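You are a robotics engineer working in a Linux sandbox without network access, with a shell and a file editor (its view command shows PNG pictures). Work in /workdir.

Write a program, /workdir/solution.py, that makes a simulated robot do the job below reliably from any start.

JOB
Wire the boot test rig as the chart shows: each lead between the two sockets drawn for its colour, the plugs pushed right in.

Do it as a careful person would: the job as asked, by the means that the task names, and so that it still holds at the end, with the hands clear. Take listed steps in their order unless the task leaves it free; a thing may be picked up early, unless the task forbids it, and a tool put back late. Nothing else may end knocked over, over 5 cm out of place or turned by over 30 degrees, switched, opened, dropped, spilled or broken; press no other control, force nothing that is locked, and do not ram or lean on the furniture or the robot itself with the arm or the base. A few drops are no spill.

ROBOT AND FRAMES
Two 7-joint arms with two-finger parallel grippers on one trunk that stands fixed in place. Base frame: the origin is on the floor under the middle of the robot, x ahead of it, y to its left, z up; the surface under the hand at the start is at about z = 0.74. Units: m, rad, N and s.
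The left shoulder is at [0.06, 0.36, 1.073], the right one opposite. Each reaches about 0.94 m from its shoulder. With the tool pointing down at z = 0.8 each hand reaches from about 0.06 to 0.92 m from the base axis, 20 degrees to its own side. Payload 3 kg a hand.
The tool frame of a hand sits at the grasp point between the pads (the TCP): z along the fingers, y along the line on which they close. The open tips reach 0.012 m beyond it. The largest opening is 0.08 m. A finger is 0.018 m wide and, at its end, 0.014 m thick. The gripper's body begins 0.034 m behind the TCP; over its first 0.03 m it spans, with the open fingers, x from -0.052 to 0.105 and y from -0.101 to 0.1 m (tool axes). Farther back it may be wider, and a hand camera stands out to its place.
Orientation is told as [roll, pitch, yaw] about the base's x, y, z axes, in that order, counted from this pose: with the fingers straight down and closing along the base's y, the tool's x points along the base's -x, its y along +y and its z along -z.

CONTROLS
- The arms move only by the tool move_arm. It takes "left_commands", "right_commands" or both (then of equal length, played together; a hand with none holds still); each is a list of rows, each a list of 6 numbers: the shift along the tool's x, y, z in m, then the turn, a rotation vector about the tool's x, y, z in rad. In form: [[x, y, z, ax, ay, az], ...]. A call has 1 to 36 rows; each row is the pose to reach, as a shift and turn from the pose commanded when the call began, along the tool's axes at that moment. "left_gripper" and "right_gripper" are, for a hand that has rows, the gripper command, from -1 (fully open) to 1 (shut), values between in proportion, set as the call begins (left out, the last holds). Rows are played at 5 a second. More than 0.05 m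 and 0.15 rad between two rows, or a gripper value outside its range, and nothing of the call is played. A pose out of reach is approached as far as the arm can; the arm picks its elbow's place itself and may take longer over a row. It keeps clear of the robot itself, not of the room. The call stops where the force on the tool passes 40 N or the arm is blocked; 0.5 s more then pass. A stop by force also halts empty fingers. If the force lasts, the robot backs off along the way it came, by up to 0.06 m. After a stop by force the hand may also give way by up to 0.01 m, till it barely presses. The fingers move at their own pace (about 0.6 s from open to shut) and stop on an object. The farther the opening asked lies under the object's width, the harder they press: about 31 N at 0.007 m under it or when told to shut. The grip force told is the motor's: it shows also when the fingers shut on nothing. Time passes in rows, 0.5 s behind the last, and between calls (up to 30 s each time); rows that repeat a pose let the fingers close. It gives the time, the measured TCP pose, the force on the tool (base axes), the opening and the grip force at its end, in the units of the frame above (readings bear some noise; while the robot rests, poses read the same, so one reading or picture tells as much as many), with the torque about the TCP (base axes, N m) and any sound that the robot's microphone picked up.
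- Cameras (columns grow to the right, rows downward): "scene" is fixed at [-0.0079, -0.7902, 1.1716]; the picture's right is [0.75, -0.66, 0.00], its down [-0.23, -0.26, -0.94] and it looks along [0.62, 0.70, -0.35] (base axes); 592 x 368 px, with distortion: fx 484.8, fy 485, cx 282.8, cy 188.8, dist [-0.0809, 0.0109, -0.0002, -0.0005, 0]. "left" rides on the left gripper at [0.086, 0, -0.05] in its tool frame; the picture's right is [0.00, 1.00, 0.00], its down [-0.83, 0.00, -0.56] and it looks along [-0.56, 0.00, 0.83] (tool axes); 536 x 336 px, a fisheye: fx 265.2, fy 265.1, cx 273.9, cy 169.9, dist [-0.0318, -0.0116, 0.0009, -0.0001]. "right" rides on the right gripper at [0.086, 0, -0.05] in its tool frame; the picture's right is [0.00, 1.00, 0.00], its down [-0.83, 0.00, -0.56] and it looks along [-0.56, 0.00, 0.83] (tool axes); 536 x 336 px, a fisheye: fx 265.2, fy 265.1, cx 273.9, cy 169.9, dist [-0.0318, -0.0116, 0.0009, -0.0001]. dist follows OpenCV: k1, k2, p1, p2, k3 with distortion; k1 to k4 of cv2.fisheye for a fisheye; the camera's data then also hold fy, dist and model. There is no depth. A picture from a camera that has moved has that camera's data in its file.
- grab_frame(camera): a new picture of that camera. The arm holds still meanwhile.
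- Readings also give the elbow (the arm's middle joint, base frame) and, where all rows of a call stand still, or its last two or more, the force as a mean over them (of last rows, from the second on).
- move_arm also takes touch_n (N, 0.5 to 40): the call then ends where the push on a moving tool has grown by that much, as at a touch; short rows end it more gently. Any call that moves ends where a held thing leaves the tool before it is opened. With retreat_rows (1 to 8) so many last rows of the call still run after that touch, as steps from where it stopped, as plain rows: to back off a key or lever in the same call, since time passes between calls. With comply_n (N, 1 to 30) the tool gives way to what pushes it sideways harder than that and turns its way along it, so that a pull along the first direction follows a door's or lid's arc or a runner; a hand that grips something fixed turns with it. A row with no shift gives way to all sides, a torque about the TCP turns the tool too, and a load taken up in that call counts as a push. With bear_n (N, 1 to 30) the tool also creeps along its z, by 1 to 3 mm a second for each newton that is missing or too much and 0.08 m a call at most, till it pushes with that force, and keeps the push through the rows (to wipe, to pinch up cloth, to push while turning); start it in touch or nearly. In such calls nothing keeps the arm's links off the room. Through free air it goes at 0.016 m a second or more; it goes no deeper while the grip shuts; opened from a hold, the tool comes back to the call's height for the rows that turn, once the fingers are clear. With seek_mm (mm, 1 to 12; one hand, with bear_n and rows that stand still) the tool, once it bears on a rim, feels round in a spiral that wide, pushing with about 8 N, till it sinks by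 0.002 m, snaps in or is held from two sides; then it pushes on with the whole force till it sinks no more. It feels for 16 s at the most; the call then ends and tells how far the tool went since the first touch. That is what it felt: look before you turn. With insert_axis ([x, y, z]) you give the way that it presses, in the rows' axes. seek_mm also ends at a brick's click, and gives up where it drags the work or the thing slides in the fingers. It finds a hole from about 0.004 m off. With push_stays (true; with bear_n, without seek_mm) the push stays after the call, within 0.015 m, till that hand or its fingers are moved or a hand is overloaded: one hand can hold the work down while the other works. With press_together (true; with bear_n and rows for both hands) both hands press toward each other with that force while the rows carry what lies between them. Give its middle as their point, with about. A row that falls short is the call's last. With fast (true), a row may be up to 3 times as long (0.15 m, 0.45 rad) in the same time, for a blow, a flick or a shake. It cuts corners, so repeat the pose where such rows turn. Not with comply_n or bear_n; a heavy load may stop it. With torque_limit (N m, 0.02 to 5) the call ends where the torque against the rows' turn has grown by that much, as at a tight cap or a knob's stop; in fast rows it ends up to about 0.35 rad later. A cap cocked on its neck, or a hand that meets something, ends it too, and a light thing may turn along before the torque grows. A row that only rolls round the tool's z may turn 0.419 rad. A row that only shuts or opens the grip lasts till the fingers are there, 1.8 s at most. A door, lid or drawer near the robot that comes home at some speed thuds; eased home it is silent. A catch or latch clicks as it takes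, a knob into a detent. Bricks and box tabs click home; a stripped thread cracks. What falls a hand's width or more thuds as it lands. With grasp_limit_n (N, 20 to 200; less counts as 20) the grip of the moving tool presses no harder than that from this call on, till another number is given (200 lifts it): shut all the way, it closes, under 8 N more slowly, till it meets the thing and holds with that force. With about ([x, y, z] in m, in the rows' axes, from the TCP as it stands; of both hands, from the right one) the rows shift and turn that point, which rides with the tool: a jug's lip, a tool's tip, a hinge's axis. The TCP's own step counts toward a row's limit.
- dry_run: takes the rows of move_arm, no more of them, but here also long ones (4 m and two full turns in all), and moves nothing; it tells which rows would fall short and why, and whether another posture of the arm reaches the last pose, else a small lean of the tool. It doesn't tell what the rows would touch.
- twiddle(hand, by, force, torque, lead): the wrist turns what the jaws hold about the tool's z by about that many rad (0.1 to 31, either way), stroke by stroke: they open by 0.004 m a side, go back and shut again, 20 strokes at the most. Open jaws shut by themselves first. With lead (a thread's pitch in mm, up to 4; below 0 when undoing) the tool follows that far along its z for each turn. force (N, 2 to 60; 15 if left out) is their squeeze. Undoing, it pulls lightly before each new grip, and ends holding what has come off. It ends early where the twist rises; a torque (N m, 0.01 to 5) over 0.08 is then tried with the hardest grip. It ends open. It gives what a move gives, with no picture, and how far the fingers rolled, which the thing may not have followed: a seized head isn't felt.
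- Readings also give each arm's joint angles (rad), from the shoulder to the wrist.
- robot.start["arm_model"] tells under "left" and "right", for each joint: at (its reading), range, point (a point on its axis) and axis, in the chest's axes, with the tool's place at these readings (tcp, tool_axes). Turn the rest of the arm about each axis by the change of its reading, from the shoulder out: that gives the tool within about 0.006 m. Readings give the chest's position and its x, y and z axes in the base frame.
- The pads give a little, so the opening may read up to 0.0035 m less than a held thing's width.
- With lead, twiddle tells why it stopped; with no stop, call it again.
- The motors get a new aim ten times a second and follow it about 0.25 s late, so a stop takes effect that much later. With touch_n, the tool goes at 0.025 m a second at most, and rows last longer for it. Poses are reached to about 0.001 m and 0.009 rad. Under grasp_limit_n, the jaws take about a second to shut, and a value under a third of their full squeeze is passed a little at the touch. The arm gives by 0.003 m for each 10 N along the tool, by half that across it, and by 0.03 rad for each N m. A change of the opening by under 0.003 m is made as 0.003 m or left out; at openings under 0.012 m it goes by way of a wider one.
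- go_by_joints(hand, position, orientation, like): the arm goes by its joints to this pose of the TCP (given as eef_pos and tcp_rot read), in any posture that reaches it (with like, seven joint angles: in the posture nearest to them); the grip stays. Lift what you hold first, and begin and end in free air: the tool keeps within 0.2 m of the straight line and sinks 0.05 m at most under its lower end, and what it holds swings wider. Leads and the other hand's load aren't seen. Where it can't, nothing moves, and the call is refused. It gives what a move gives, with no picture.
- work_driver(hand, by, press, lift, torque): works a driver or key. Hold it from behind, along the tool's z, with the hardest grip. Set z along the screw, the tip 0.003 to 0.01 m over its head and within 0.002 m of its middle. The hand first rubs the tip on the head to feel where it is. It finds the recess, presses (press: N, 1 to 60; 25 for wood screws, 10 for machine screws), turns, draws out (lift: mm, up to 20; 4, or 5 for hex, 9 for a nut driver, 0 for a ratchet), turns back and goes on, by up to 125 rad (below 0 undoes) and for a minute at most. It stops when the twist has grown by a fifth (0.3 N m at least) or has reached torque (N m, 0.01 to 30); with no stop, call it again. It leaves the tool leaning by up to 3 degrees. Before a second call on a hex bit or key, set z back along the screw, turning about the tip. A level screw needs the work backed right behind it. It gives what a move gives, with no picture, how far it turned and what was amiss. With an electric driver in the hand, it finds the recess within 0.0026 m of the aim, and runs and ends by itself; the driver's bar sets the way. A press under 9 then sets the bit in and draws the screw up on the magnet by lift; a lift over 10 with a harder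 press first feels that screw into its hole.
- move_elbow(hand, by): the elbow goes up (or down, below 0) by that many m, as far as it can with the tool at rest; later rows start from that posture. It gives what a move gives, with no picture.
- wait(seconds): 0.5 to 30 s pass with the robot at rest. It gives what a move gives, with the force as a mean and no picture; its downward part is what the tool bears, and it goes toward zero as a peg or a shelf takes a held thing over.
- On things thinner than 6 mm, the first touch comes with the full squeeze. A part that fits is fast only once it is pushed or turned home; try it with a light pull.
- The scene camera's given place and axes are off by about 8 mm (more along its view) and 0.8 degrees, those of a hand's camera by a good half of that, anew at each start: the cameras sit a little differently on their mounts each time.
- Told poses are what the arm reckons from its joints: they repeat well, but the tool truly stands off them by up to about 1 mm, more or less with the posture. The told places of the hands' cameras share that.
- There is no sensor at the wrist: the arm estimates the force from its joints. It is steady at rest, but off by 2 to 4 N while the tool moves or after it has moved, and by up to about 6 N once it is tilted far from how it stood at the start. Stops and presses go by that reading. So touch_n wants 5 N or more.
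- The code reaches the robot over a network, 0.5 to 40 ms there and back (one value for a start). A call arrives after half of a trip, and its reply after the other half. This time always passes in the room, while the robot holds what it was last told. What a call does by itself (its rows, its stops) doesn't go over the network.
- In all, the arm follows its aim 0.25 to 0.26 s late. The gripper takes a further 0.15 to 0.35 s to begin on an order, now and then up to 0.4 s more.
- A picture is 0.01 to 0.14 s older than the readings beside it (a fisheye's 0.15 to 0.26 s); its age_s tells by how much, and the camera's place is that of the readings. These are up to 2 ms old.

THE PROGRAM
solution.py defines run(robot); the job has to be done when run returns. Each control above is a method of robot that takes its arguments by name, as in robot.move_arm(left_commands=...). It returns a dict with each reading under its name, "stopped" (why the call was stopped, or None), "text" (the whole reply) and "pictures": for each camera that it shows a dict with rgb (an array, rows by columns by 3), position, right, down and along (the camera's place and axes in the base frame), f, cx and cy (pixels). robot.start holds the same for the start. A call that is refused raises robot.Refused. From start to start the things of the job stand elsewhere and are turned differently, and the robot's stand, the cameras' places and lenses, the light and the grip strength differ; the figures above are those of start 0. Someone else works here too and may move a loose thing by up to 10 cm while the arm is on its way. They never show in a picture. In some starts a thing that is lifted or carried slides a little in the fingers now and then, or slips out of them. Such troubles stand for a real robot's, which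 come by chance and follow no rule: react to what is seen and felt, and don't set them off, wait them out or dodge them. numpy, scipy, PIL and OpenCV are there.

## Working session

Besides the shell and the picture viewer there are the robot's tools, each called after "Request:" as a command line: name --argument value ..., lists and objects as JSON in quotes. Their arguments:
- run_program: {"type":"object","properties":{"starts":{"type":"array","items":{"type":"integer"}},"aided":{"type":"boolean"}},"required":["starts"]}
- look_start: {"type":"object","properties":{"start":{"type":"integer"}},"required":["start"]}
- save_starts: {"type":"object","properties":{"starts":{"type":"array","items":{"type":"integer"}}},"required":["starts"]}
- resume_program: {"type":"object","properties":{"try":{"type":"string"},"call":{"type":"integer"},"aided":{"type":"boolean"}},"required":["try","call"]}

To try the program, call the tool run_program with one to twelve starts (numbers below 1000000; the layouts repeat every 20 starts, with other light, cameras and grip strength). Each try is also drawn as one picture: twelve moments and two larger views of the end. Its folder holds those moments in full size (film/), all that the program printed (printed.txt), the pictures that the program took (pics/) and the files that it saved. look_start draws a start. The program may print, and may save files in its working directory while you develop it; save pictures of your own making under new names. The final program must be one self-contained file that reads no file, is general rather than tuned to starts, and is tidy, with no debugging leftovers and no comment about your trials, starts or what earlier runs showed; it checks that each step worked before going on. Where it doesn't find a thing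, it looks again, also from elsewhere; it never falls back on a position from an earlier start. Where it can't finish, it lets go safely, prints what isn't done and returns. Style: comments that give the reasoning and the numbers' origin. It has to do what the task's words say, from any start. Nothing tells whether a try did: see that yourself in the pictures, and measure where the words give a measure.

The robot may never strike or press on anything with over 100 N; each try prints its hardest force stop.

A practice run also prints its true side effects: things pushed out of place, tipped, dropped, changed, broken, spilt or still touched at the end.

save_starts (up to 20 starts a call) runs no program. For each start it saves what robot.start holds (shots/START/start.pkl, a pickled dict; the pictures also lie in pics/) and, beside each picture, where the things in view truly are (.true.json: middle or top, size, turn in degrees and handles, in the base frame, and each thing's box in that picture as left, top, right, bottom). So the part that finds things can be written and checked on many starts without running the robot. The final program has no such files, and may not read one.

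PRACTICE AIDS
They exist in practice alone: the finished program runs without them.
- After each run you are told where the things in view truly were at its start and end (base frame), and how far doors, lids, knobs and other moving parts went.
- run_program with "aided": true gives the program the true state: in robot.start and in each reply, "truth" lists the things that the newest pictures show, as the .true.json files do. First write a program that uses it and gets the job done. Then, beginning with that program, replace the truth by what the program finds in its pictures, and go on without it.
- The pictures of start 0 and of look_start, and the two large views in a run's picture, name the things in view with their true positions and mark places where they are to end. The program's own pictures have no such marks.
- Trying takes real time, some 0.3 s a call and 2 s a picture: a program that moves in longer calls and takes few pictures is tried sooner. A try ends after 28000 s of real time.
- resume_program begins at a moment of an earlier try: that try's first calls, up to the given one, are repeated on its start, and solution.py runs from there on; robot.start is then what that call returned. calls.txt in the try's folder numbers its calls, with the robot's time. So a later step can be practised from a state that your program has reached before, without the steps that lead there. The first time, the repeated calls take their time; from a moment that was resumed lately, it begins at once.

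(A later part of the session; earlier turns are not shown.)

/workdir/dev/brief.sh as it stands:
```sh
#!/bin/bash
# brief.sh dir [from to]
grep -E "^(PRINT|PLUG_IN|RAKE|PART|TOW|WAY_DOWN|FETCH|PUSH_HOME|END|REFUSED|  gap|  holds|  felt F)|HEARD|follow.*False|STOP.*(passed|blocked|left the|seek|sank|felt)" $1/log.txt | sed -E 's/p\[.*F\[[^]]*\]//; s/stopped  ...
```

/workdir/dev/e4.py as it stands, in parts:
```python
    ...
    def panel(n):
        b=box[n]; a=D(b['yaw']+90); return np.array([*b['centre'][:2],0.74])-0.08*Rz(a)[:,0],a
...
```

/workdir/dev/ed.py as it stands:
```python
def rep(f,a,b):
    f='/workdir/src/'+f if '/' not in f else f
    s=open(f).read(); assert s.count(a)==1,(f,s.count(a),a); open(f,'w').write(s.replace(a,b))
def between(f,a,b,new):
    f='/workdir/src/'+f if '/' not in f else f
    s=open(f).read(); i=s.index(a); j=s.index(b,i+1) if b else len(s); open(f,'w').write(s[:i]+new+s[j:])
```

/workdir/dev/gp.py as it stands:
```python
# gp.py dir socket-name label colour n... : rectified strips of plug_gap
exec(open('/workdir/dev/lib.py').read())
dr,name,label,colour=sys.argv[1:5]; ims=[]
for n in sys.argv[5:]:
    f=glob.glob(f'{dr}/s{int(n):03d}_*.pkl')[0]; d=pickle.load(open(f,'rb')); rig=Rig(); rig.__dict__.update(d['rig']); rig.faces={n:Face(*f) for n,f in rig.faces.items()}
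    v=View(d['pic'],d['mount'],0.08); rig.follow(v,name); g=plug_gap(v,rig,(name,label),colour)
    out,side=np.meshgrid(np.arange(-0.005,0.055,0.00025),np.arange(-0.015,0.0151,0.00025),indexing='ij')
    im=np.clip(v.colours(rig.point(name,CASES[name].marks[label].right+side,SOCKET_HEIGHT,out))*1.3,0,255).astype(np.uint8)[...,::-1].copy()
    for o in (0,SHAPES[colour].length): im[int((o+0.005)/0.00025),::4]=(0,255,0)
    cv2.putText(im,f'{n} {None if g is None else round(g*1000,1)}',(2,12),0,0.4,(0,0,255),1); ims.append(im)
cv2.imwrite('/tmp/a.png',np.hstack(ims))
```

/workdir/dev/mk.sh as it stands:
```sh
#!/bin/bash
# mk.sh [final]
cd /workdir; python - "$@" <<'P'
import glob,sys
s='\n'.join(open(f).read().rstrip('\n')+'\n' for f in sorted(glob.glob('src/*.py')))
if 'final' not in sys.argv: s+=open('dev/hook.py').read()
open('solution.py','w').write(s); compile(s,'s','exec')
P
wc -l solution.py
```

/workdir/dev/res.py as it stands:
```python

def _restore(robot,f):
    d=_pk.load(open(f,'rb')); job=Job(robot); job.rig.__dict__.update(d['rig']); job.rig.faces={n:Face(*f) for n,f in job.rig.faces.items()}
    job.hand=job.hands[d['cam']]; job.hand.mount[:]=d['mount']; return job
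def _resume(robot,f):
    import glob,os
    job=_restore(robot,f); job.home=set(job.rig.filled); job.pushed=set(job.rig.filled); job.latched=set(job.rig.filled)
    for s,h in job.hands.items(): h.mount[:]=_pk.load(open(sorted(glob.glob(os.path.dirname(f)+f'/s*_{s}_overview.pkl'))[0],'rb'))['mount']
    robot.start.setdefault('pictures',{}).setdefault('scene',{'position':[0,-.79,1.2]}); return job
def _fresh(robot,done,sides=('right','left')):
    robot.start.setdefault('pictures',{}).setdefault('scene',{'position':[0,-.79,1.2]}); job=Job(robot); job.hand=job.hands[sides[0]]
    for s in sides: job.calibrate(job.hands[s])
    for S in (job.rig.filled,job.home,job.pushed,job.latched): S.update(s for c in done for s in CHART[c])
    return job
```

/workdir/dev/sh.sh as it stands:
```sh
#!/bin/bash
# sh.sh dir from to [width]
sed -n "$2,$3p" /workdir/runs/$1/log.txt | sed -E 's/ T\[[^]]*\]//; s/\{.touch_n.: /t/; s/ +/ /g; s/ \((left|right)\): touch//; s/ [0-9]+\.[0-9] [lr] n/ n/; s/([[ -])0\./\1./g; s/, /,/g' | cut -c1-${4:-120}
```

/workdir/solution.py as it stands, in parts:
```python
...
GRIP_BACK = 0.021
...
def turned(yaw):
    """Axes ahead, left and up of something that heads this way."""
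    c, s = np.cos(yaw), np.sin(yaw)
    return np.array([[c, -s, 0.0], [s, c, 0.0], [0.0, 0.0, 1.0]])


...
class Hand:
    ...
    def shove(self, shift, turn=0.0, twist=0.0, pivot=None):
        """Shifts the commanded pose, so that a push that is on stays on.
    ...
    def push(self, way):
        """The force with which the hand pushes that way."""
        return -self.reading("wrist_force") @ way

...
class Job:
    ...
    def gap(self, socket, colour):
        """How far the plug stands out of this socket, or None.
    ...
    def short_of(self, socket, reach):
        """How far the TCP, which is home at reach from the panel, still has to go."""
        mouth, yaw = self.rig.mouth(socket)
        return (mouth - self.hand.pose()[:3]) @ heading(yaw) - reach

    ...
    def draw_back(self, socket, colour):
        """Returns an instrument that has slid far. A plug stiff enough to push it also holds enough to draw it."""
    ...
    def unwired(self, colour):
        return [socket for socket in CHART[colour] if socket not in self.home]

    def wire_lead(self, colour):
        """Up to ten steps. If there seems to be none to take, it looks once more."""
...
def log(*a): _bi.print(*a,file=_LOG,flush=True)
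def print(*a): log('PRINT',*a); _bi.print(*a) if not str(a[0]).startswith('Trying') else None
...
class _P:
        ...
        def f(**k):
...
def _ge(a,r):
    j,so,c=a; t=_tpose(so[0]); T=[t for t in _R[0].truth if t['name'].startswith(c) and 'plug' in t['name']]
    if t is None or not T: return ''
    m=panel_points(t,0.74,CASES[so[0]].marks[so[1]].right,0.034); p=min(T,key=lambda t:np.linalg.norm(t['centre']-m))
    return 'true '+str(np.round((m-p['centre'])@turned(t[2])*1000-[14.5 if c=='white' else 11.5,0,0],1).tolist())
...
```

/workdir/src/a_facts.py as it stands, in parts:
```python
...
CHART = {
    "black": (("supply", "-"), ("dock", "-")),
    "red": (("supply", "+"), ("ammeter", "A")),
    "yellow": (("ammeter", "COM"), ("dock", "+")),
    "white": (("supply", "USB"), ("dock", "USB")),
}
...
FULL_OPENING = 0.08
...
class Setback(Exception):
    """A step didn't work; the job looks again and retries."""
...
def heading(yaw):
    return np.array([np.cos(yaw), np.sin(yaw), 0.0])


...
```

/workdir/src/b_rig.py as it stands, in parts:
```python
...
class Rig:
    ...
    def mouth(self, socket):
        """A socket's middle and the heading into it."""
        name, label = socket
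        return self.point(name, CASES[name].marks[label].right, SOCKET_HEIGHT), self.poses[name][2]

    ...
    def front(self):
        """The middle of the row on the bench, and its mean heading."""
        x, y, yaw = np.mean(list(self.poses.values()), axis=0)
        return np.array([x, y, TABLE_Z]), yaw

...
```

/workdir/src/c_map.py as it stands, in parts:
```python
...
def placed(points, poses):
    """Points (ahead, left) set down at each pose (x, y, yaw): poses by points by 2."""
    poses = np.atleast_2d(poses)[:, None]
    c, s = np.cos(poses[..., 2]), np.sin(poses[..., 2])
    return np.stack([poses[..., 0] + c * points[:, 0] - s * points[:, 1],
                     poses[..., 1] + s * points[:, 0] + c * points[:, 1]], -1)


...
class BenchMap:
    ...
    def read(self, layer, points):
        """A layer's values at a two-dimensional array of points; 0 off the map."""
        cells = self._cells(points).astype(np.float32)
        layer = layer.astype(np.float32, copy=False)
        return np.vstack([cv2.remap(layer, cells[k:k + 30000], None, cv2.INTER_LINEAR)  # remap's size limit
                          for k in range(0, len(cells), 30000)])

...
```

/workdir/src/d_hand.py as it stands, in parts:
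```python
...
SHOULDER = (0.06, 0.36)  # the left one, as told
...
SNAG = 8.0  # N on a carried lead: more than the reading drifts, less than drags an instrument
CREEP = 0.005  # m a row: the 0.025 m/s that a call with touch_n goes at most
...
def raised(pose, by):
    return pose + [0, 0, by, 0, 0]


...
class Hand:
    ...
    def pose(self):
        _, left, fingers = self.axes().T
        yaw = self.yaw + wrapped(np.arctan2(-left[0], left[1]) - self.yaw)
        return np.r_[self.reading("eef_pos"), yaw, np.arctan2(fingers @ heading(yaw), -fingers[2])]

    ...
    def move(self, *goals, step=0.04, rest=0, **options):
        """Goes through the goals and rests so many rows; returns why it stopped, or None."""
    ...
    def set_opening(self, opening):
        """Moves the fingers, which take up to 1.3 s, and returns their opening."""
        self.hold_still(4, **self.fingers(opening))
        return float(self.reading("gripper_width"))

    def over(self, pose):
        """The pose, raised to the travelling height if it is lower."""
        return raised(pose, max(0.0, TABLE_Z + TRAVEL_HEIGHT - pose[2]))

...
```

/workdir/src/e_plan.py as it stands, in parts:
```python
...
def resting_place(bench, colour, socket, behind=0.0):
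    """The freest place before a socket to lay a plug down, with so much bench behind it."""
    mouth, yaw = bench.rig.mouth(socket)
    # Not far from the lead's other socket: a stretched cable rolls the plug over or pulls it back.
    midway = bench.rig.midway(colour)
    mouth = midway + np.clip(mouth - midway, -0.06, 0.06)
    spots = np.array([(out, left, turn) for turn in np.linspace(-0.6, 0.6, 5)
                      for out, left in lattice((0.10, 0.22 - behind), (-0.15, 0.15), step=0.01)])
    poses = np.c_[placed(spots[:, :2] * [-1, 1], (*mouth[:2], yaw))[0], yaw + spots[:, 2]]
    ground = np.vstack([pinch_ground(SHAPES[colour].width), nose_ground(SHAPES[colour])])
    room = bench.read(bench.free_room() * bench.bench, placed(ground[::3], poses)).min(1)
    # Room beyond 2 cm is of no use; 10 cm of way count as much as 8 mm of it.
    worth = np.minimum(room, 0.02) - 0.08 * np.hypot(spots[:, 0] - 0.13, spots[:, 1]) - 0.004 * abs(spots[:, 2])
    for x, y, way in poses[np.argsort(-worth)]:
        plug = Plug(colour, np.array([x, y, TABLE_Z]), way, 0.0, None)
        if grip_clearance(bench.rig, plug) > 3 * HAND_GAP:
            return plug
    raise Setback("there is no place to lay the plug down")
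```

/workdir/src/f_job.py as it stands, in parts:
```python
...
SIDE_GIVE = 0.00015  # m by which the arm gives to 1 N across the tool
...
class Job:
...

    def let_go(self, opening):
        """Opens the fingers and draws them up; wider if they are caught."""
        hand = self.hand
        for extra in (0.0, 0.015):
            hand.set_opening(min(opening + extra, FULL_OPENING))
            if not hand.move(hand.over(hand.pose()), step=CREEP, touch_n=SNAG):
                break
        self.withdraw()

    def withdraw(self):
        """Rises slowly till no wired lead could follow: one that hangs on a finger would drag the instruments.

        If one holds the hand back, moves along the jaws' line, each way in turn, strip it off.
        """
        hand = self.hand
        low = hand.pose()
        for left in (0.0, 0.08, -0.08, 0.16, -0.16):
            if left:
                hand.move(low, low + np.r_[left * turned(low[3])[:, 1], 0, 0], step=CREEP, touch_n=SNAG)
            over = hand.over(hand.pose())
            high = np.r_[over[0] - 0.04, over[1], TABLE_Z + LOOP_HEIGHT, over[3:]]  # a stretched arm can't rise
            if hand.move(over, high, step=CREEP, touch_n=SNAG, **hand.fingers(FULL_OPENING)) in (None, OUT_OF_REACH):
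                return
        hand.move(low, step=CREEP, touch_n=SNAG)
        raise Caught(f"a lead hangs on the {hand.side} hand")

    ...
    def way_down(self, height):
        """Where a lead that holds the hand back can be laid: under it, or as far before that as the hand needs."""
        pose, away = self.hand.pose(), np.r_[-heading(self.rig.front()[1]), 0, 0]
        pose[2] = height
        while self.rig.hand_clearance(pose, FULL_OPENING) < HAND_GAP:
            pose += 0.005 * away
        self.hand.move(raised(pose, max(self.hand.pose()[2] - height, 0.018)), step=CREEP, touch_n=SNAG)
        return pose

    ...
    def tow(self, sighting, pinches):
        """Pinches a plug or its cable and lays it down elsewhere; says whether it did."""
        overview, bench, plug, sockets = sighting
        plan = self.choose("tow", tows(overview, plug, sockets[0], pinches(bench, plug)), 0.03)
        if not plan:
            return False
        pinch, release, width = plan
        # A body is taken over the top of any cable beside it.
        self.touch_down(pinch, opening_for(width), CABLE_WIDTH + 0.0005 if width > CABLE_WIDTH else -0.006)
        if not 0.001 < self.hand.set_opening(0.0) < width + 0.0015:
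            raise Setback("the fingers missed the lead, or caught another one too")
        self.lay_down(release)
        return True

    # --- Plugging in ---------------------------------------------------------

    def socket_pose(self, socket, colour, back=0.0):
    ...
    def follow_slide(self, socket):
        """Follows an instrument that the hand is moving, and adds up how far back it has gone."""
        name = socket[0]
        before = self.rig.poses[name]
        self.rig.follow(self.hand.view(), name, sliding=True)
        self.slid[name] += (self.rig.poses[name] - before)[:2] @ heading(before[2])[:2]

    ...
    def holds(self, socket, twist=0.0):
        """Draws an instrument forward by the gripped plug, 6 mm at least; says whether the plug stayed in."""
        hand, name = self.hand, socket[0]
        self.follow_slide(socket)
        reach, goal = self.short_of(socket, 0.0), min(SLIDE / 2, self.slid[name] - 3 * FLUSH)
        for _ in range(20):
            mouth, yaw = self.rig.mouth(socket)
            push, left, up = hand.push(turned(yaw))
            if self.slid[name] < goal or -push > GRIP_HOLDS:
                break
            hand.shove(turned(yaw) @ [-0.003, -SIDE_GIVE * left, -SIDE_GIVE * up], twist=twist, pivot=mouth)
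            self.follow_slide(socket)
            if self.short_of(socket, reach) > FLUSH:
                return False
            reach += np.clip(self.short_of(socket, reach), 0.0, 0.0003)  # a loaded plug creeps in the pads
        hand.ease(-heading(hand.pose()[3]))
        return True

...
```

```bash
cd /workdir && python - <<'P'
exec(open('dev/ed.py').read())
rep('e_plan.py','''    for x, y, way in poses[np.argsort(-worth)]:
''','''    # A loop that hangs over the edge may pull the plug after it. The wrist, 15 cm behind
    # a plug at the grip, is bent to its limit if that is within 0.29 m of a shoulder.
    loop, wrist = np.moveaxis(placed(np.array([[-0.09, 0.0], [-0.15, 0.0]]), poses), 1, 0)
    worth -= 0.01 * (bench.read(bench.bench, loop[None])[0] < 1)
    worth -= 0.01 * (np.linalg.norm(abs(wrist) - SHOULDER, axis=1) < 0.29)
    for x, y, way in poses[np.argsort(-worth)]:
''')
rep('f_job.py','''            raise Setback("the fingers missed the lead, or caught another one too")
''','''            raise Setback("the fingers missed the lead, or caught another one too")
        for wired in self.rig.filled.intersection(CHART[plug.colour]):
            span = self.rig.mouth(wired)[0] - pinch[:3]
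            if span @ heading(self.rig.mouth(wired)[1]) > 0.18:  # a lead stretched out so far rises only toward its socket
                self.hand.move(raised(self.hand.pose() + np.r_[0.2 * span, 0, 0], 0.05), step=CREEP, touch_n=SNAG)
''')
between('f_job.py','    def let_go(','    def withdraw(','''    def let_go(self, opening):
        """Opens the fingers and draws them up. If they are held back, they open wider.

        The hand then also backs off by more than a knob's length: after following
        an instrument that slid, it may be rubbing on the neighbour's panel.
        """
        hand = self.hand
        hand.set_opening(opening)
        if hand.move(hand.over(hand.pose()), step=CREEP, touch_n=SNAG):
            hand.set_opening(min(opening + 0.015, FULL_OPENING))
            hand.move(self.off_panels(hand.pose(), 0.02), step=CREEP, touch_n=SNAG)
            hand.move(hand.over(hand.pose()), step=CREEP, touch_n=SNAG)
        self.withdraw()

    def off_panels(self, pose, by):
        return pose - np.r_[by * heading(self.rig.front()[1]), 0, 0]

''')
rep('f_job.py','''        pose, away = self.hand.pose(), np.r_[-heading(self.rig.front()[1]), 0, 0]
''','''        pose = self.hand.pose()
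''')
rep('f_job.py','''            pose += 0.005 * away
''','''            pose = self.off_panels(pose, 0.005)
''')
P
sed -n 135,138p src/c_map.py; dev/sh.sh 046_start8004 120 235 130 | grep -v -E "PIC|plug_gap|WITHDRAW|gripper.: -1" | cut -c1-100 | sed -n '8,100p'
```

```text
        """A layer's values at a two-dimensional array of points; 0 off the map."""
        cells = self._cells(points).astype(np.float32)
        layer = layer.astype(np.float32, copy=False)
        return np.vstack([cv2.remap(layer, cells[k:k + 30000], None, cv2.INTER_LINEAR)  # remap's size limit
 #78 n7 p[.4954,-.1778,.814] r[-.0,-.44,-.33] F[1.5,.2,-1.8] w0.011 
 follow dock -> True .79 dz .7
 #80 n7 t10.0} p[.5071,-.1816,.7837] r[.0,-.44,-.34] F[2.5,.8,-1.3] w0.011 
FEEL_IN [.537,-.192,.784,-.329,.436]
 #81 n3 t10.0} p[.5169,-.18,.7839] r[.0,-.44,-.34] F[.2,-.7,-2.1] w0.011 
 #82 n26 t6.0} p[.5245,-.1825,.7848] r[-.0,-.44,-.33] F[.3,.0,-2.1] w0.011 STOP 11
 #83 n4 p[.5206,-.1859,.7834] r[.0,-.43,-.33] F[.9,.1,-1.8] w0.011 
 #84 n21 t6.0} p[.5237,-.1863,.7837] r[.0,-.43,-.33] F[1.4,1.1,-1.5] w0.011 STOP 5
 #85 n3 p[.5199,-.1866,.7862] r[-.0,-.44,-.33] F[.9,.5,-1.4] w0.011 
 #86 n21 t6.0} p[.5283,-.1886,.7853] r[-.0,-.44,-.33] F[1.2,.0,-.6] w0.011 STOP 12
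 felt True [ 6.7 -. 1.2]
PRESS (dock -) black .0196
 #87 n2 p[.5283,-.1885,.7854] r[.0,-.43,-.34] F[-5.0,2.9,-.5] w0.011 
 #88 n2 p[.5291,-.1886,.7851] r[.0,-.43,-.33] F[-9.3,4.9,.2] w0.011 
 #89 n8 p[.5314,-.1894,.7847] r[.0,-.43,-.33] F[-3.9,1.5,-4.1] w0.011 
 #90 n2 p[.532,-.1898,.7847] r[.0,-.44,-.33] F[-10.3,6.5,-1.2] w0.011 
 #91 n8 p[.5337,-.1903,.7839] r[-.0,-.44,-.33] F[-3.3,2.6,-4.6] w0.011 
 #92 n2 p[.5338,-.1904,.7839] r[.0,-.44,-.33] F[-9.1,6.9,-1.6] w0.011 
 #93 n8 p[.5376,-.1919,.7852] r[.03,-.44,-.34] F[-11.2,3.3,-.5] w0.011 
 #94 n8 p[.5387,-.1919,.7839] r[.07,-.43,-.36] F[-.7,.3,-1.7] w0.011 STOP 5 (left): the force on the
 press -> True 
 draw_back (dock -) black -> None (0.0000 .0000 .0000)
 #95 n4 {'left_gripper': .4} p[.5387,-.1919,.7839] r[.07,-.43,-.36] F[.4,-.2,-1.9] w0.024 
 #96 n19 t8.0} p[.5381,-.1918,.8752] r[.0,-.44,-.34] F[1.2,.0,-.9] w0.024 
 follow dock -> True .92 dz .1
 gap (dock -) black -> .0035 
PUSH_HOME (dock -) black .0035
 #101 n7 {'left_gripper': .4} p[.5163,-.1829,.8749] r[.0,-.44,-.33] F[1.0,-.2,-1.8] w0.024 
 #102 n20 t10.0} p[.5154,-.1832,.7798] r[-.0,-.43,-.33] F[1.6,.0,-1.1] w0.024 
 #103 n4 {'left_gripper': 1.0} p[.5154,-.1832,.7799] r[-.0,-.44,-.33] F[1.9,.1,-.8] w0.0055 
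PRESS (dock -) black .0432
 #104 n2 p[.5154,-.1834,.7794] r[-.0,-.43,-.33] F[-5.6,3.6,-.1] w0.0055 
 #105 n2 p[.5158,-.1838,.7792] r[.0,-.43,-.33] F[-7.9,3.8,-.4] w0.0053 
 #106 n8 p[.5202,-.1849,.7786] r[-.01,-.43,-.34] F[-6.9,2.4,-.8] w0.0055 
 #107 n2 p[.5229,-.1851,.7783] r[-.0,-.43,-.34] F[-7.6,2.7,-.3] w0.0055 
 follow dock -> True .88 dz 1.1
 #109 n8 p[.5257,-.1869,.7785] r[.0,-.43,-.34] F[-7.1,2.2,-.6] w0.0055 
 #110 n2 p[.5283,-.1876,.7788] r[-.0,-.43,-.34] F[-7.3,2.9,-.1] w0.0055 
 follow dock -> True .88 dz .7
 #112 n2 p[.5313,-.1878,.7788] r[.0,-.43,-.35] F[-6.7,2.9,-.5] w0.0053 
 #113 n2 p[.5337,-.1889,.7787] r[.0,-.43,-.35] F[-10.4,3.3,.7] w0.0055 
 #114 n8 p[.5354,-.1888,.7791] r[.1,-.43,-.4] F[1.5,1.1,.5] w0.0053 STOP 5 (left): the force on the 
 press -> True 
 #115 n4 {'left_gripper': .4} p[.5347,-.1896,.7785] r[.1,-.42,-.4] F[.5,.1,-.7] w0.0242 
 #116 n20 t8.0} p[.5353,-.1885,.8745] r[-.0,-.43,-.35] F[1.3,.7,-1.4] w0.0242 
 follow dock -> True .93 dz .2
 gap (dock -) black -> .0035 
PUSH_HOME (dock -) black .0035
 #121 n7 {'left_gripper': .4} p[.5359,-.1878,.8761] r[-.0,-.44,-.34] F[1.1,-.7,-1.7] w0.024 
 #122 n20 t10.0} p[.536,-.1881,.788] r[.0,-.44,-.34] F[1.0,-1.5,-1.3] w0.024 STOP 20
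PRINT Trying again: the left hand stopped: stopped in row 20 (left hand): the force on the tool chan
 #123 n4 {'left_gripper': .38} p[.5363,-.1878,.7879] r[.0,-.44,-.34] F[.7,-1.7,-.9] w0.024 
 #124 n18 t8.0} p[.5365,-.188,.8754] r[.0,-.44,-.34] F[1.0,.7,-2.8] w0.024 
ADVANCE black
 follow dock -> True .92 dz .3
 gap (dock -) black -> .0035 
PUSH_HOME (dock -) black .0035
 #129 n7 {'left_gripper': .4} p[.5361,-.1879,.8749] r[.0,-.43,-.34] F[1.2,1.1,-1.5] w0.024 
 #130 n19 t10.0} p[.537,-.188,.7888] r[.01,-.43,-.35] F[.4,-.7,.1] w0.024 STOP 19
PRINT Trying again: the left hand stopped: stopped in row 19 (left hand): the force on the tool chan
 #131 n4 {'left_gripper': .38} p[.5355,-.1883,.7885] r[.0,-.43,-.35] F[.8,-.7,-.9] w0.024 
 #132 n18 t8.0} p[.5358,-.1876,.875] r[.0,-.43,-.35] F[.3,.3,-1.2] w0.024 
ADVANCE black
 follow dock -> True .92 dz .1
 gap (dock -) black -> .0035 
PUSH_HOME (dock -) black .0035
 #137 n7 {'left_gripper': .4} p[.5354,-.1886,.875] r[-.0,-.44,-.35] F[1.2,-.3,-.8] w0.024 
 #138 n20 t10.0} p[.5355,-.1873,.7796] r[-.0,-.44,-.34] F[.7,-.2,-.6] w0.024 
 #139 n4 {'left_gripper': 1.0} p[.5354,-.1874,.7796] r[-.0,-.44,-.34] F[.3,-.6,-.7] w0.0053 
PRESS (dock -) black .0432
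 #140 n2 p[.5352,-.1879,.7785] r[.0,-.43,-.34] F[-7.4,4.0,-.4] w0.0053 
 #141 n8 p[.5354,-.1891,.7785] r[.01,-.43,-.34] F[-9.9,4.5,-1.7] w0.0053 
 #142 n8 p[.5369,-.1914,.7791] r[.0,-.44,-.34] F[-15.8,1.9,.1] w0.0055 
 #143 n8 p[.538,-.1942,.78] r[.02,-.44,-.34] F[-13.6,1.4,-.9] w0.0055 
 #144 n8 p[.5397,-.197,.7809] r[.03,-.44,-.35] F[-17.1,-1.7,3.7] w0.0058 HEARD snap 
 #145 n2 p[.5397,-.197,.7808] r[.04,-.44,-.35] F[-4.9,-9.9,1.2] w0.0058 
 press -> True 
 #146 n4 {'left_gripper': .4} p[.5396,-.1967,.7806] r[.04,-.44,-.35] F[1.6,.0,-.2] w0.0238 
 #147 n19 t8.0} p[.5388,-.197,.7823] r[.02,-.44,-.35] F[1.1,-1.6,-.8] w0.0238 STOP 2
 #148 n4 {'left_gripper': .03} p[.5391,-.1966,.7823] r[.02,-.44,-.35] F[1.4,-1.7,-.8] w0.0386 
 #149 n19 t8.0} p[.539,-.1969,.8752] r[.0,-.44,-.34] F[.4,-.1,-1.4] w0.0386 
```

```bash
cd /workdir && f=$(awk '/PIC/{p=$3} $1=="#316"{print p}' runs/046_start8004/log.txt); dev/mk.sh >/dev/null; cat dev/res.py >> solution.py; cat >> solution.py <<P
def _run(robot):
    if robot.start['time']<1000:
        job=_resume(robot,'/workdir/runs/046_start8004/$f.pkl'); job.rig.filled.add(('ammeter','A')); job.let_go(0.024)
    else:
        job=_resume(robot,'/workdir/runs/046_start8013/s110_right_close_view.pkl'); job.wire_lead('yellow'); print(job.unwired('yellow'))
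P
```

```text
(no output)
```

Request:
resume_program --try "046_start8004" --call 316

```text
start 8004: the program ran to its end; ended at 753 s after 6 calls; force stops 2, the hardest at 42 N; side effects: none; picture: runs/049_start8004/film.png
truly, at the start (base frame, m): black lead middle [0.52, 0.312, 0.743]; black test plug middle [0.461, 0.151, 0.746], turned -12.0 degrees; black test plug middle [0.507, 0.141, 0.746], turned -12.0 degrees; red lead middle [0.527, -0.15, 0.743]; red test plug middle [0.481, -0.044, 0.746], turned 33.0 degrees; red test plug middle [0.521, -0.017, 0.746], turned 33.0 degrees; yellow lead middle [0.407, 0.164, 0.743]; yellow test plug middle [0.39, 0.035, 0.746], turned 3.0 degrees; yellow test plug middle [0.438, 0.038, 0.746], turned 3.0 degrees; white lead middle [0.428, -0.232, 0.742]; white data plug middle [0.358, -0.079, 0.744], turned 16.0 degrees; white data plug middle [0.404, -0.066, 0.744], turned 16.0 degrees; bench supply middle [0.666, 0.14, 0.787], turned -88.0 degrees; boot dock middle [0.632, -0.225, 0.774], turned -108.0 degrees; ammeter middle [0.65, -0.046, 0.782], turned -96.0 degrees; wiring chart middle [0.888, -0.08, 0.917], turned -102.0 degrees
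truly, at the end (base frame, m): black lead middle [0.43, -0.014, 0.756]; black test plug middle [0.57, -0.207, 0.774], turned 73.0 degrees; black test plug middle [0.574, 0.155, 0.774], turned 93.0 degrees; red lead middle [0.464, 0.07, 0.771]; red test plug middle [0.578, 0.079, 0.774], turned -87.0 degrees; red test plug middle [0.585, 0.006, 0.774], turned -99.0 degrees; yellow lead middle [0.409, 0.163, 0.743]; yellow test plug middle [0.39, 0.035, 0.746], turned 2.0 degrees; yellow test plug middle [0.438, 0.037, 0.746], turned 2.0 degrees; white lead middle [0.427, -0.233, 0.742]; white data plug middle [0.358, -0.079, 0.744], turned 16.0 degrees; white data plug middle [0.404, -0.066, 0.744], turned 16.0 degrees; ammeter middle [0.67, -0.049, 0.782], turned -99.0 degrees; bench supply middle [0.666, 0.14, 0.787], turned -87.0 degrees; boot dock middle [0.658, -0.236, 0.774], turned -107.0 degrees; wiring chart middle [0.888, -0.08, 0.917], turned -102.0 degrees
```

Request:
resume_program --try "046_start8013" --call 559

```text
start 8013: the program ran to its end; ended at 1473 s after 72 calls; force stops 0; side effects: none; picture: runs/050_start8013/film.png
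truly, at the start (base frame, m): black lead middle [0.658, 0.106, 0.743]; black test plug middle [0.543, -0.022, 0.746], turned -34.0 degrees; black test plug middle [0.583, -0.049, 0.746], turned -34.0 degrees; red lead middle [0.545, -0.293, 0.743]; red test plug middle [0.516, -0.166, 0.746], turned 2.0 degrees; red test plug middle [0.564, -0.164, 0.746], turned 2.0 degrees; yellow lead middle [0.526, 0.038, 0.743]; yellow test plug middle [0.449, -0.067, 0.746], turned -26.0 degrees; yellow test plug middle [0.492, -0.087, 0.746], turned -26.0 degrees; white lead middle [0.435, -0.431, 0.742]; white data plug middle [0.44, -0.263, 0.744], turned -10.0 degrees; white data plug middle [0.487, -0.271, 0.744], turned -10.0 degrees; bench supply middle [0.778, 0.005, 0.787], turned -95.0 degrees; boot dock middle [0.679, -0.321, 0.774], turned -100.0 degrees; ammeter middle [0.74, -0.166, 0.782], turned -96.0 degrees; wiring chart middle [0.962, -0.147, 0.917], turned -94.0 degrees
truly, at the end (base frame, m): black lead middle [0.537, -0.122, 0.751]; black test plug middle [0.69, 0.033, 0.774], turned 85.0 degrees; black test plug middle [0.612, -0.314, 0.774], turned 84.0 degrees; red lead middle [0.553, -0.056, 0.757]; red test plug middle [0.683, -0.043, 0.774], turned -96.0 degrees; red test plug middle [0.669, -0.116, 0.774], turned -98.0 degrees; yellow lead middle [0.548, -0.239, 0.762]; yellow test plug middle [0.665, -0.158, 0.774], turned 83.0 degrees; yellow test plug middle [0.616, -0.272, 0.774], turned 85.0 degrees; white lead middle [0.531, -0.127, 0.751]; white data plug middle [0.69, 0.07, 0.774], turned -94.0 degrees; white data plug middle [0.602, -0.357, 0.773], turned -99.0 degrees; boot dock middle [0.702, -0.325, 0.774], turned -96.0 degrees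; ammeter middle [0.755, -0.17, 0.782], turned -98.0 degrees; bench supply middle [0.779, 0.005, 0.787], turned -96.0 degrees; wiring chart middle [0.962, -0.147, 0.917], turned -94.0 degrees
[]
```

```bash
cd /workdir && dev/sh.sh 049_start8004 1 20; dev/brief.sh runs/050_start8013
```

```text
 #1 n4 {'right_gripper': .4} p[.5751,.0077,.7837] r[.0,-.44,-.13] F[1.6,-2.7,.4] w0.024 
 #2 n19 t8.0} p[.5763,.0065,.786] r[-.01,-.44,-.13] F[-1.0,-1.9,1.0] w0.024 STOP 3
 #3 n4 {'right_gripper': .03} p[.5764,.0067,.7857] r[-.0,-.44,-.13] F[-4.6,-1.8,.0] w0.0389 
 #4 n5 t8.0} p[.5584,.0088,.787] r[-.0,-.44,-.15] F[3.2,-.3,-.5] w0.0389 
 #5 n18 t8.0} p[.5574,.0088,.8745] r[-.0,-.44,-.15] F[.2,.4,-.6] w0.0389 
WITHDRAW
 #6 n26 t8.0,'right_gripper': -1.0} p[.5178,.0084,.9902] r[-.0,-.44,-.15] F[1.3,-1.1,-.5] w0.0799 
END sim 753.4 calls 6 cpu 0

TOW <yellow [0.384, -0.171] 145 s0.00 n49> blind left 
PLUG_IN <yellow [0.401, -0.248] -148 s1.16 n47>  right (dock +) +snap@1456.7
PRINT []
END sim 1472.9 calls 72 cpu 6
```

```bash
cd /workdir && for d in runs/046_*; do echo $(basename $d) $(grep "^  gap" $d/log.txt | tail -8 | sed -E 's/.*-> //' | awk '{printf "%.1f ",$1*1000}'); done; dev/brief.sh runs/046_start8007 | tail -5; grep -B4 "^  gap (dock USB)" runs/046_start8007/log.txt | grep PIC; python dev/gp.py runs/046_start8007 dock USB white $(grep -B4 "^  gap (dock USB)" runs/046_start8007/log.txt | grep PIC | sed -E 's/.* s0*([0-9]+)_.*/\1/'); cp /tmp/a.png /tmp/b.png; python dev/gp.py runs/046_start8012 dock USB white $(grep -B4 "^  gap (dock USB)" runs/046_start8012/log.txt | grep PIC | sed -E 's/.* s0*([0-9]+)_.*/\1/'); python -c "
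import cv2,numpy as np
cv2.imwrite('/tmp/a.png',cv2.resize(np.hstack([cv2.imread('/tmp/b.png'),cv2.imread('/tmp/a.png')]),None,fx=1.6,fy=1.6))"
```

```text
046_start8003 -0.5 0.0 -1.0 0.0 -1.0 0.0 0.5 -0.5
046_start8004 3.5 3.5 3.5 3.5 0.5 -0.5 -1.0
046_start8005 -1.0 -1.0 -0.5 1.0 -1.0 -1.0 -0.5 1.5
046_start8006 -1.0 -1.0 -1.0 0.0 -1.5 -0.5 -1.0 1.0
046_start8007 -0.5 -1.0 0.5 0.5 0.0 -0.5 -1.0 0.0
046_start8008 -1.0 0.0 0.5 0.0 -1.0 -0.5 0.5 -0.5
046_start8009 -1.0 -0.5 -0.5 -0.5 -1.0 -0.5 0.5 1.0
046_start8010 0.0 0.5 -0.5 -1.0 -1.0 0.0 -0.5 -0.5
046_start8012 0.0 0.5 -1.0 -0.5 -1.0 -0.5 0.0 0.0
046_start8013 0.5 -1.0 -1.0 -1.0 0.5 -0.5 0.5 1.0
046_start8015 0.0 -0.5 -0.5 -0.5 0.0 0.0 0.0 1.5
046_start8017 0.5 -1.0 -0.5 -0.5 -1.0 0.0 0.5 0.5
TOW <white [0.535, -0.152] 42 s1.13 n36> body right 
PLUG_IN <white [0.515, -0.1] -16 s1.13 n50>  right (dock USB) +snap@1004.1
  holds (dock USB) -> True 
PRINT All eight plugs are home.
END sim 1061.2 calls 493 cpu 57
  #475 PIC s098_right_gap
  #491 PIC s106_right_gap
```

View /tmp/a.png

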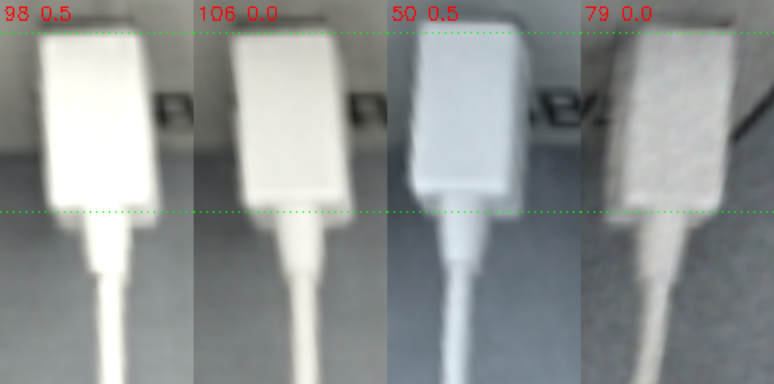

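```bash
cd /workdir && c=$(grep "1004.1 r" runs/046_start8007/log.txt | awk '{print $1}'); echo $c; f=$(awk -v c=$c '/PIC/{p=$3} $1==c{print p}' runs/046_start8007/log.txt); dev/mk.sh >/dev/null; cat dev/res.py >> solution.py; cat >> solution.py <<P
def _run(robot):
    job=_resume(robot,'/workdir/runs/046_start8007/$f.pkl'); s=('dock','USB'); job.slid['dock']=0.055; h=job.hand
    fs=job.follow_slide
    def f(s):
        fs(s); log('TRUE',_ge((job,s,'white'),0),_ge((job,('dock','-'),'black'),0),'short %.1f'%(job.short_of(s,GRIP_BACK)*1000),'F %.0f'%h.push(heading(h.pose()[3])))
    job.follow_slide=f
    job.pushed.add(s); job.draw_back(s,'white'); f(s); h.set_opening(0.028); f(s); job.let_go(0.028); job.gap(s,'white')
    log([t for t in robot.truth if 'data' in t['name'] or 'dock' in t['name']])
P
```

```text
#442
```

Request:
resume_program --try "046_start8007" --call 443 --aided true

```text
start 8007: the program ran to its end; ended at 1062 s after 60 calls; force stops 1, the hardest at 40 N; side effects: none; picture: runs/051_start8007/film.png
truly, at the start (base frame, m): black lead middle [0.594, 0.153, 0.743]; black test plug middle [0.586, -0.019, 0.746], turned 7.0 degrees; black test plug middle [0.635, -0.014, 0.746], turned 6.0 degrees; red lead middle [0.616, -0.259, 0.743]; red test plug middle [0.592, -0.135, 0.746], turned 7.0 degrees; red test plug middle [0.64, -0.129, 0.746], turned 7.0 degrees; yellow lead middle [0.559, 0.147, 0.745]; yellow test plug middle [0.474, 0.047, 0.746], turned -30.0 degrees; yellow test plug middle [0.514, 0.027, 0.746], turned -30.0 degrees; white lead middle [0.49, -0.316, 0.742]; white data plug middle [0.475, -0.149, 0.744], turned -3.0 degrees; white data plug middle [0.523, -0.151, 0.744], turned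 -3.0 degrees; bench supply middle [0.783, 0.043, 0.787], turned -94.0 degrees; boot dock middle [0.741, -0.288, 0.774], turned -99.0 degrees; ammeter middle [0.796, -0.123, 0.782], turned -93.0 degrees
truly, at the end (base frame, m): black lead middle [0.586, -0.114, 0.764]; black test plug middle [0.696, 0.066, 0.774], turned 87.0 degrees; black test plug middle [0.669, -0.279, 0.774], turned -104.0 degrees; red lead middle [0.575, -0.028, 0.755]; red test plug middle [0.691, -0.01, 0.774], turned -93.0 degrees; red test plug middle [0.707, -0.076, 0.774], turned -93.0 degrees; yellow lead middle [0.612, -0.214, 0.758]; yellow test plug middle [0.706, -0.118, 0.774], turned 87.0 degrees; yellow test plug middle [0.678, -0.238, 0.774], turned 76.0 degrees; white lead middle [0.553, -0.096, 0.755]; white data plug middle [0.694, 0.104, 0.774], turned -92.0 degrees; white data plug middle [0.652, -0.322, 0.774], turned -100.0 degrees; boot dock middle [0.756, -0.302, 0.774], turned -104.0 degrees; ammeter middle [0.797, -0.123, 0.782], turned -93.0 degrees; bench supply middle [0.786, 0.042, 0.787], turned -93.0 degrees
```

```bash
cd /workdir && grep -E "TRUE|gap|holds|^\[|Err" runs/051_start8007/log.txt | sed 's/true //g; s/TRUE//' | cut -c1-700
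```

```text
 [1.8, -2.2, -1.0] [-0.3, -0.3, 0.0] short -1.6 F 4
 [1.8, -2.2, -1.0] [-0.3, -0.3, 0.0] short -1.2 F 4
 [1.2, -1.5, -1.0] [-1.1, 0.1, 0.0] short -0.8 F -2
 [1.4, 0.3, -1.0] [-0.9, 0.7, 0.0] short -1.1 F -4
 [1.6, -0.7, -1.0] [-0.7, -0.3, 0.0] short -0.5 F -6
 [1.0, 0.0, -1.0] [-0.5, 0.3, 0.0] short -1.3 F -5
 [1.2, -1.0, -1.0] [-1.3, -0.8, 0.0] short -1.3 F -6
 [1.7, -0.1, -1.0] [-1.1, -0.2, 0.0] short -0.8 F -6
 [1.1, 0.6, -1.0] [-0.8, 0.4, 0.0] short -1.0 F -6
 [2.1, 0.9, -1.0] [-0.6, -0.6, 0.0] short -0.5 F -8
 [1.6, 1.6, -1.0] [-1.5, 0.7, 0.0] short -0.7 F -7
 [1.8, 0.6, -1.0] [-1.3, -0.2, 0.0] short -0.4 F -8
 [2.3, 1.6, -1.0] [-1.0, 0.4, 0.0] short -0.7 F -7
 [2.0, 1.3, -1.0] [-1.4, -0.2, 0.0] short 0.4 F -6
 [3.3, 0.6, -1.0] [-0.2, -0.9, 0.0] short 0.4 F -8
 [2.5, 2.3, -1.0] [-1.1, 0.4, 0.0] short 0.7 F -8
 [3.7, 1.7, -1.0] [-0.8, -0.6, 0.0] short 1.2 F -5
 [4.2, 2.7, -1.0] [-0.4, 0.0, 0.0] short 0.7 F -6
 [3.6, 1.5, -1.0] [-1.4, -0.3, 0.0] short 1.5 F -7
 [9.1, 3.2, -1.0] [-1.0, 0.4, 0.0] short 5.2 F 2
  holds (dock USB) -> False 
 [3.9, 3.7, -1.0] [-0.7, 1.0, 0.0] short 1.6 F 9
 [3.3, 0.6, -1.0] [-1.1, -1.2, 0.0] short 0.3 F 11
 [2.5, 0.6, -1.0] [-0.7, -0.6, 0.0] short -0.2 F 8
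 [2.0, 2.5, -1.0] [-0.0, 0.6, 0.0] short -1.8 F 9
 [1.6, 1.6, 0.0] [-1.5, 0.7, 0.0] short -1.0 F 3
 [1.6, 1.6, 0.0] [-1.5, 0.7, 0.0] short -0.9 F 2
  #60 PIC s026_right_gap
  plug_gap  (dock USB) white -> 0.0000 
  gap (dock USB) white -> 0.0000 [1.6, 1.6, 0.0]
[{'name': 'white data plug', 'centre': [0.694, 0.104, 0.774], 'size': [0.016, 0.008, 0.047], 'yaw': -92.0, 'tilt': 91, 'foot_top_z': [0.769, 0.778]}, {'name': 'white data plug', 'centre': [0.652, -0.322, 0.774], 'size': [0.016, 0.008, 0.047], 'yaw': -100.0, 'tilt': 89, 'foot_top_z': [0.77, 0.779]}, {'name': 'boot dock', 'centre': [0.756, -0.302, 0.774], 'size': [0.14, 0.16, 0.068], 'yaw': -104.0, 'tilt': 0, 'foot_top_z': [0.74, 0.808]}]
```

```bash
cd /workdir; python - <<'P'
import re,glob,numpy as np,collections
D=collections.defaultdict(list)
for f in sorted(glob.glob('runs/*/log.txt')):
    for l in open(f):
        m=re.match(r'  gap \((\w+) (\S+)\) (\w+) -> (\S+) true (\[.*\])',l)
        if m and m[4]!='None': D[(m[1],m[3]=='white')].append((eval(m[5])[0],float(m[4])*1000,f.split('/')[1]))
for k,v in sorted(D.items()):
    a=np.array([x[0] for x in v]); b=np.array([x[1] for x in v]); ok=b<2
    print(k,len(a),'true pct',np.round(np.percentile(a[ok],[0,10,50,90,100]),1),'meas',np.round(np.percentile(b[ok],[0,10,50,90,100]),1),'| out:',sorted(zip(a[~ok].tolist(),b[~ok].round(1).tolist()))[:6])
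P
```

```text
('ammeter', False) 156 true pct [-1.8 -1.2 -0.4  0.8  2.7] meas [-1.5 -1.  -0.5  0.5  1.5] | out: [(-1.5, 10.0), (2.5, 2.0), (2.5, 2.0), (2.6, 2.5), (3.5, 3.0)]
('dock', False) 217 true pct [-1.7 -1.3 -0.4  0.7  1.8] meas [-2.5 -1.  -0.5  0.5  1.5] | out: [(0.5, 4.5), (2.5, 3.5), (2.5, 4.0), (2.5, 4.0), (2.7, 2.0), (3.0, 2.5)]
('dock', True) 78 true pct [-0.1  0.2  0.6  1.7  2.5] meas [-1.5 -0.8  0.   1.   1.5] | out: [(4.1, 2.5), (4.2, 4.5), (9.5, 10.0)]
('supply', False) 196 true pct [-1.6 -1.3 -0.4  0.8  1.1] meas [-2.  -1.  -0.5  0.   1. ] | out: [(2.7, 3.5), (3.7, 3.0), (3.7, 4.0), (3.7, 4.0), (3.7, 4.0), (4.4, 4.0)]
('supply', True) 81 true pct [-0.8  0.   0.6  1.5  2.6] meas [-2.5 -1.   0.   1.2  1.5] | out: [(3.5, 2.5), (3.5, 2.5), (3.8, 2.0), (4.5, 2.5)]
```

```bash
cd /workdir && n=$(grep -n "holds" runs/051_start8007/log.txt | cut -d: -f1); dev/sh.sh 051_start8007 $((n-4)) $((n+40)) 110 | grep -v -E "PIC|follow" | head -30; sed -n '/^def plug_gap/,$p' src/c_map.py
```

```text
 #37 n2 p[.626,-.3078,.7859] r[-.0,-.44,-.2] F[-1.6,.0,3.4] w0.015 HEARD pop 
TRUE true [9.1,3.2,-1.0] true [-1.0,.4,.0] short 5.2 F 2
 holds (dock USB) -> False 
PRESS (dock USB) white .0194
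 #39 n2 p[.6272,-.3086,.7862] r[-.0,-.44,-.2] F[-4.4,1.3,2.0] w0.015 
 #40 n2 p[.6297,-.3091,.7861] r[-.0,-.44,-.2] F[-8.3,1.3,2.6] w0.015 
 #41 n8 p[.6312,-.3103,.7861] r[-.01,-.43,-.2] F[-9.4,1.5,2.5] w0.015 
 #42 n8 p[.6339,-.3124,.7856] r[-.01,-.43,-.2] F[-8.8,1.4,1.2] w0.015 
TRUE true [3.9,3.7,-1.0] true [-.7,1.0,.0] short 1.6 F 9
 #44 n8 p[.6369,-.314,.7857] r[-.01,-.43,-.2] F[-8.4,.2,-.7] w0.015 
 #45 n8 p[.6391,-.3154,.7856] r[-.0,-.43,-.21] F[-11.4,-1.1,.0] w0.015 
TRUE true [3.3,.6,-1.0] true [-1.1,-1.2,.0] short .3 F 11
 #47 n8 p[.6428,-.3181,.7853] r[-.01,-.43,-.17] F[-7.9,-.9,-.6] w0.015 
TRUE true [2.5,.6,-1.0] true [-.7,-.6,.0] short -.2 F 8
 #49 n2 p[.6448,-.3201,.7852] r[-.0,-.43,-.15] F[-9.7,-1.5,.3] w0.015 
TRUE true [2.0,2.5,-1.0] true [-.0,.6,.0] short -1.8 F 9
 #51 n8 p[.6481,-.3212,.785] r[-.01,-.43,-.14] F[-9.0,-1.4,.0] w0.015 HEARD snap 
 #52 n2 p[.6481,-.3212,.7849] r[-.01,-.44,-.15] F[-3.5,-1.8,-1.6] w0.015 
 press -> True 
 draw_back (dock USB) white -> None (0.0000 .0000 .0325)
TRUE true [1.6,1.6,.0] true [-1.5,.7,.0] short -1.0 F 3
 #54 n4 {'right_gripper': .3} p[.6486,-.3195,.7871] r[-.0,-.44,-.14] F[-1.8,.5,1.3] w0.0281 
TRUE true [1.6,1.6,.0] true [-1.5,.7,.0] short -.9 F 2
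 #56 n4 {'right_gripper': .3} p[.6487,-.3195,.7871] r[-.0,-.44,-.14] F[-1.9,.5,1.3] w0.0281 
 #57 n18 t8.0} p[.649,-.3196,.8751] r[-.0,-.44,-.14] F[-1.5,1.0,2.7] w0.0281 
WITHDRAW
 #58 n26 t8.0,'right_gripper': -1.0} p[.6087,-.32,.99] r[.0,-.44,-.15] F[-1.4,1.3,.7] w0.0798 
 #59 n8 {'right_gripper': -1.0} p[.619,-.3625,.8863] r[.0,.09,-.24] F[-.6,-.4,-.4] w0.0798 
 plug_gap (dock USB) white -> .0000 
def plug_gap(view, rig, socket, colour):
    """How far a plug stands out of its socket, by its body's rear shoulder; None if none is there."""
    shape, (name, label) = SHAPES[colour], socket
    cell = 0.0005
    outs = np.arange(0.008, shape.length + shape.pin + 0.012, cell)
    sides = np.arange(-0.015, 0.0151, cell)
    out, side = np.meshgrid(outs, sides, indexing="ij")
    rgb = view.colours(rig.point(name, CASES[name].marks[label].right + side, SOCKET_HEIGHT, out))
    bench = np.median(view.colours(rig.point(name, side * 5, 0.0, out + 0.03)), axis=(0, 1))
    red, green, blue = np.moveaxis((rgb + 1.0) / bench, 2, 0)
    paint = {"red": 2 * (red - green) / (red + green), "yellow": 2 * (green - blue) / (green + blue),
             "black": -np.log(np.maximum(red, blue)), "white": np.log(np.minimum(red, blue))}[colour]

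    def strip(inner, outer, sign):
        return paint[:, (sign * sides >= inner) & (sign * sides <= outer)].mean(1)

    # Beside the sleeve, the body's colour ends in a step; the rest of the body stands out from its flanks.
    window = int(0.004 / cell)
    step = np.r_[-np.ones(window), 0, np.ones(window)] / window
    steps = sum(np.convolve(strip(0.0038, shape.width / 2 - 0.0005, sign), step, "valid") for sign in (-1, 1)) / 2
    flanks = np.minimum(*[strip(shape.width / 2 + 0.003, 0.015, sign) for sign in (-1, 1)])
    core = paint[:, abs(sides) < shape.width / 2 - 0.001].mean(1)
    first = int((shape.length - 0.005 - outs[window]) / cell)
    k = first + steps[first:].argmax()
    if steps[k] < 0.1 or np.median((core - flanks)[k + window - int(0.012 / cell):k + window]) < 0.18:
        return None
    return outs[k + window] - shape.length
```

```bash
cd /workdir && python - <<'P'
exec(open('dev/ed.py').read())
rep('f_job.py','''            reach += np.clip(self.short_of(socket, reach), 0.0, 0.0003)  # a loaded plug creeps in the pads
''','')
P
n=$(grep -n "^PRESS (dock USB)" runs/046_start8007/log.txt | head -1 | cut -d: -f1); dev/sh.sh 046_start8007 $((n-2)) $((n)) 100; c=$(sed -n "$((n-2))p" runs/046_start8007/log.txt | awk '{print $1}'); f=$(awk -v c=$c '/PIC/{p=$3} $1==c{print p}' runs/046_start8007/log.txt); r=$(sed -n "${n}p" runs/046_start8007/log.txt | awk '{print $NF}'); grep draw_back runs/046_start8007/log.txt | tail -3;  grep "^  #442" runs/046_start8007/log.txt | cut -c1-60; dev/mk.sh >/dev/null; cat dev/res.py >> solution.py; cat >> solution.py <<P
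def _run(robot):
    job=_resume(robot,'/workdir/runs/046_start8007/$f.pkl'); s=('dock','USB'); h=job.hand; h.snapped=False
    aimed=job.rig.mouth(s)[1]
    for k,(a,tw) in enumerate([(0.002,0)]*2+[(0.001,0.03)]*4+[(0.0005,0.03)]*8+[(0.0005,1e-6)]*8+[(0.001,0.03)]*8+[(0.001,1e-6)]*8):
        mouth,yaw=job.rig.mouth(s); push,left,up=h.push(turned(yaw))
        turn=np.clip(yaw-aimed,-0.04,0.04) if abs(yaw-aimed)>0.02 else 0.0; aimed+=turn
        h.shove(turned(yaw)@[a,-SIDE_GIVE*left,-SIDE_GIVE*up],turn,tw,mouth)
        if k%2: job.follow_slide(s); log('TRUE',k,a,tw,_ge((job,s,'white'),0),'slid %.1f'%(job.slid['dock']*1000),'F %.0f'%h.push(heading(h.pose()[3])),h.snapped)
P
echo $c $f $r
```

```text
 #431 n14 t6.0} p[.6592,-.308,.7874] r[-.01,-.44,-.3] F[-2.8,-.5,.1] w0.0152 STOP 10
 felt True [ 4.6 -.2 1.7]
PRESS (dock USB) white .0189
  draw_back (dock -) black -> None (0.0000 0.0000 0.0351)
  draw_back (supply USB) white -> None (0.0000 0.0000 0.0351)
  draw_back (dock USB) white -> None (0.0000 0.0000 0.0195)
  #442 1004.1 r n8  p[0.6764, -0.3248, 0.7861] r[-0.01, -0.4
#431 s081_right_insert 0.0189
```

```bash
cd /workdir && sed -i "s#046_start8007/s081_right_insert#043_start6006/s072_left_insert#" solution.py
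```

```text
(no output)
```

Request:
resume_program --try "043_start6006" --call 381 --aided true

```text
start 6006: the program ran to its end; ended at 914 s after 57 calls; force stops 0; side effects: white test lead b is still touched; picture: runs/052_start6006/film.png
truly, at the start (base frame, m): black lead middle [0.441, 0.231, 0.743]; black test plug middle [0.508, 0.084, 0.746], turned 28.0 degrees; black test plug middle [0.556, 0.092, 0.746], turned 33.0 degrees; red lead middle [0.5, -0.217, 0.743]; red test plug middle [0.489, -0.087, 0.746], turned -6.0 degrees; red test plug middle [0.537, -0.092, 0.746], turned -6.0 degrees; yellow lead middle [0.394, 0.208, 0.744]; yellow test plug middle [0.361, 0.086, 0.746], turned 0.0 degrees; yellow test plug middle [0.408, 0.076, 0.746], turned -1.0 degrees; white lead middle [0.405, -0.36, 0.742]; white data plug middle [0.372, -0.195, 0.744], turned 3.0 degrees; white data plug middle [0.42, -0.193, 0.744], turned 3.0 degrees; boot dock middle [0.661, -0.236, 0.774], turned -98.0 degrees; bench supply middle [0.694, 0.103, 0.787], turned -87.0 degrees; ammeter middle [0.704, -0.067, 0.782], turned -87.0 degrees
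truly, at the end (base frame, m): black lead middle [0.465, -0.053, 0.753]; black test plug middle [0.615, -0.238, 0.774], turned 85.0 degrees; red lead middle [0.485, -0.002, 0.753]; red test plug middle [0.61, -0.03, 0.774], turned -87.0 degrees; yellow lead middle [0.493, -0.136, 0.755]; yellow test plug middle [0.618, -0.197, 0.774], turned 86.0 degrees; yellow test plug middle [0.614, -0.072, 0.774], turned 93.0 degrees; white lead middle [0.488, -0.059, 0.758]; white data plug middle [0.605, -0.282, 0.776], turned -97.0 degrees; boot dock middle [0.706, -0.247, 0.774], turned -94.0 degrees; ammeter middle [0.704, -0.067, 0.782], turned -87.0 degrees; bench supply middle [0.695, 0.103, 0.787], turned -87.0 degrees; wiring chart middle [0.918, -0.006, 0.917], turned -87.0 degrees
```

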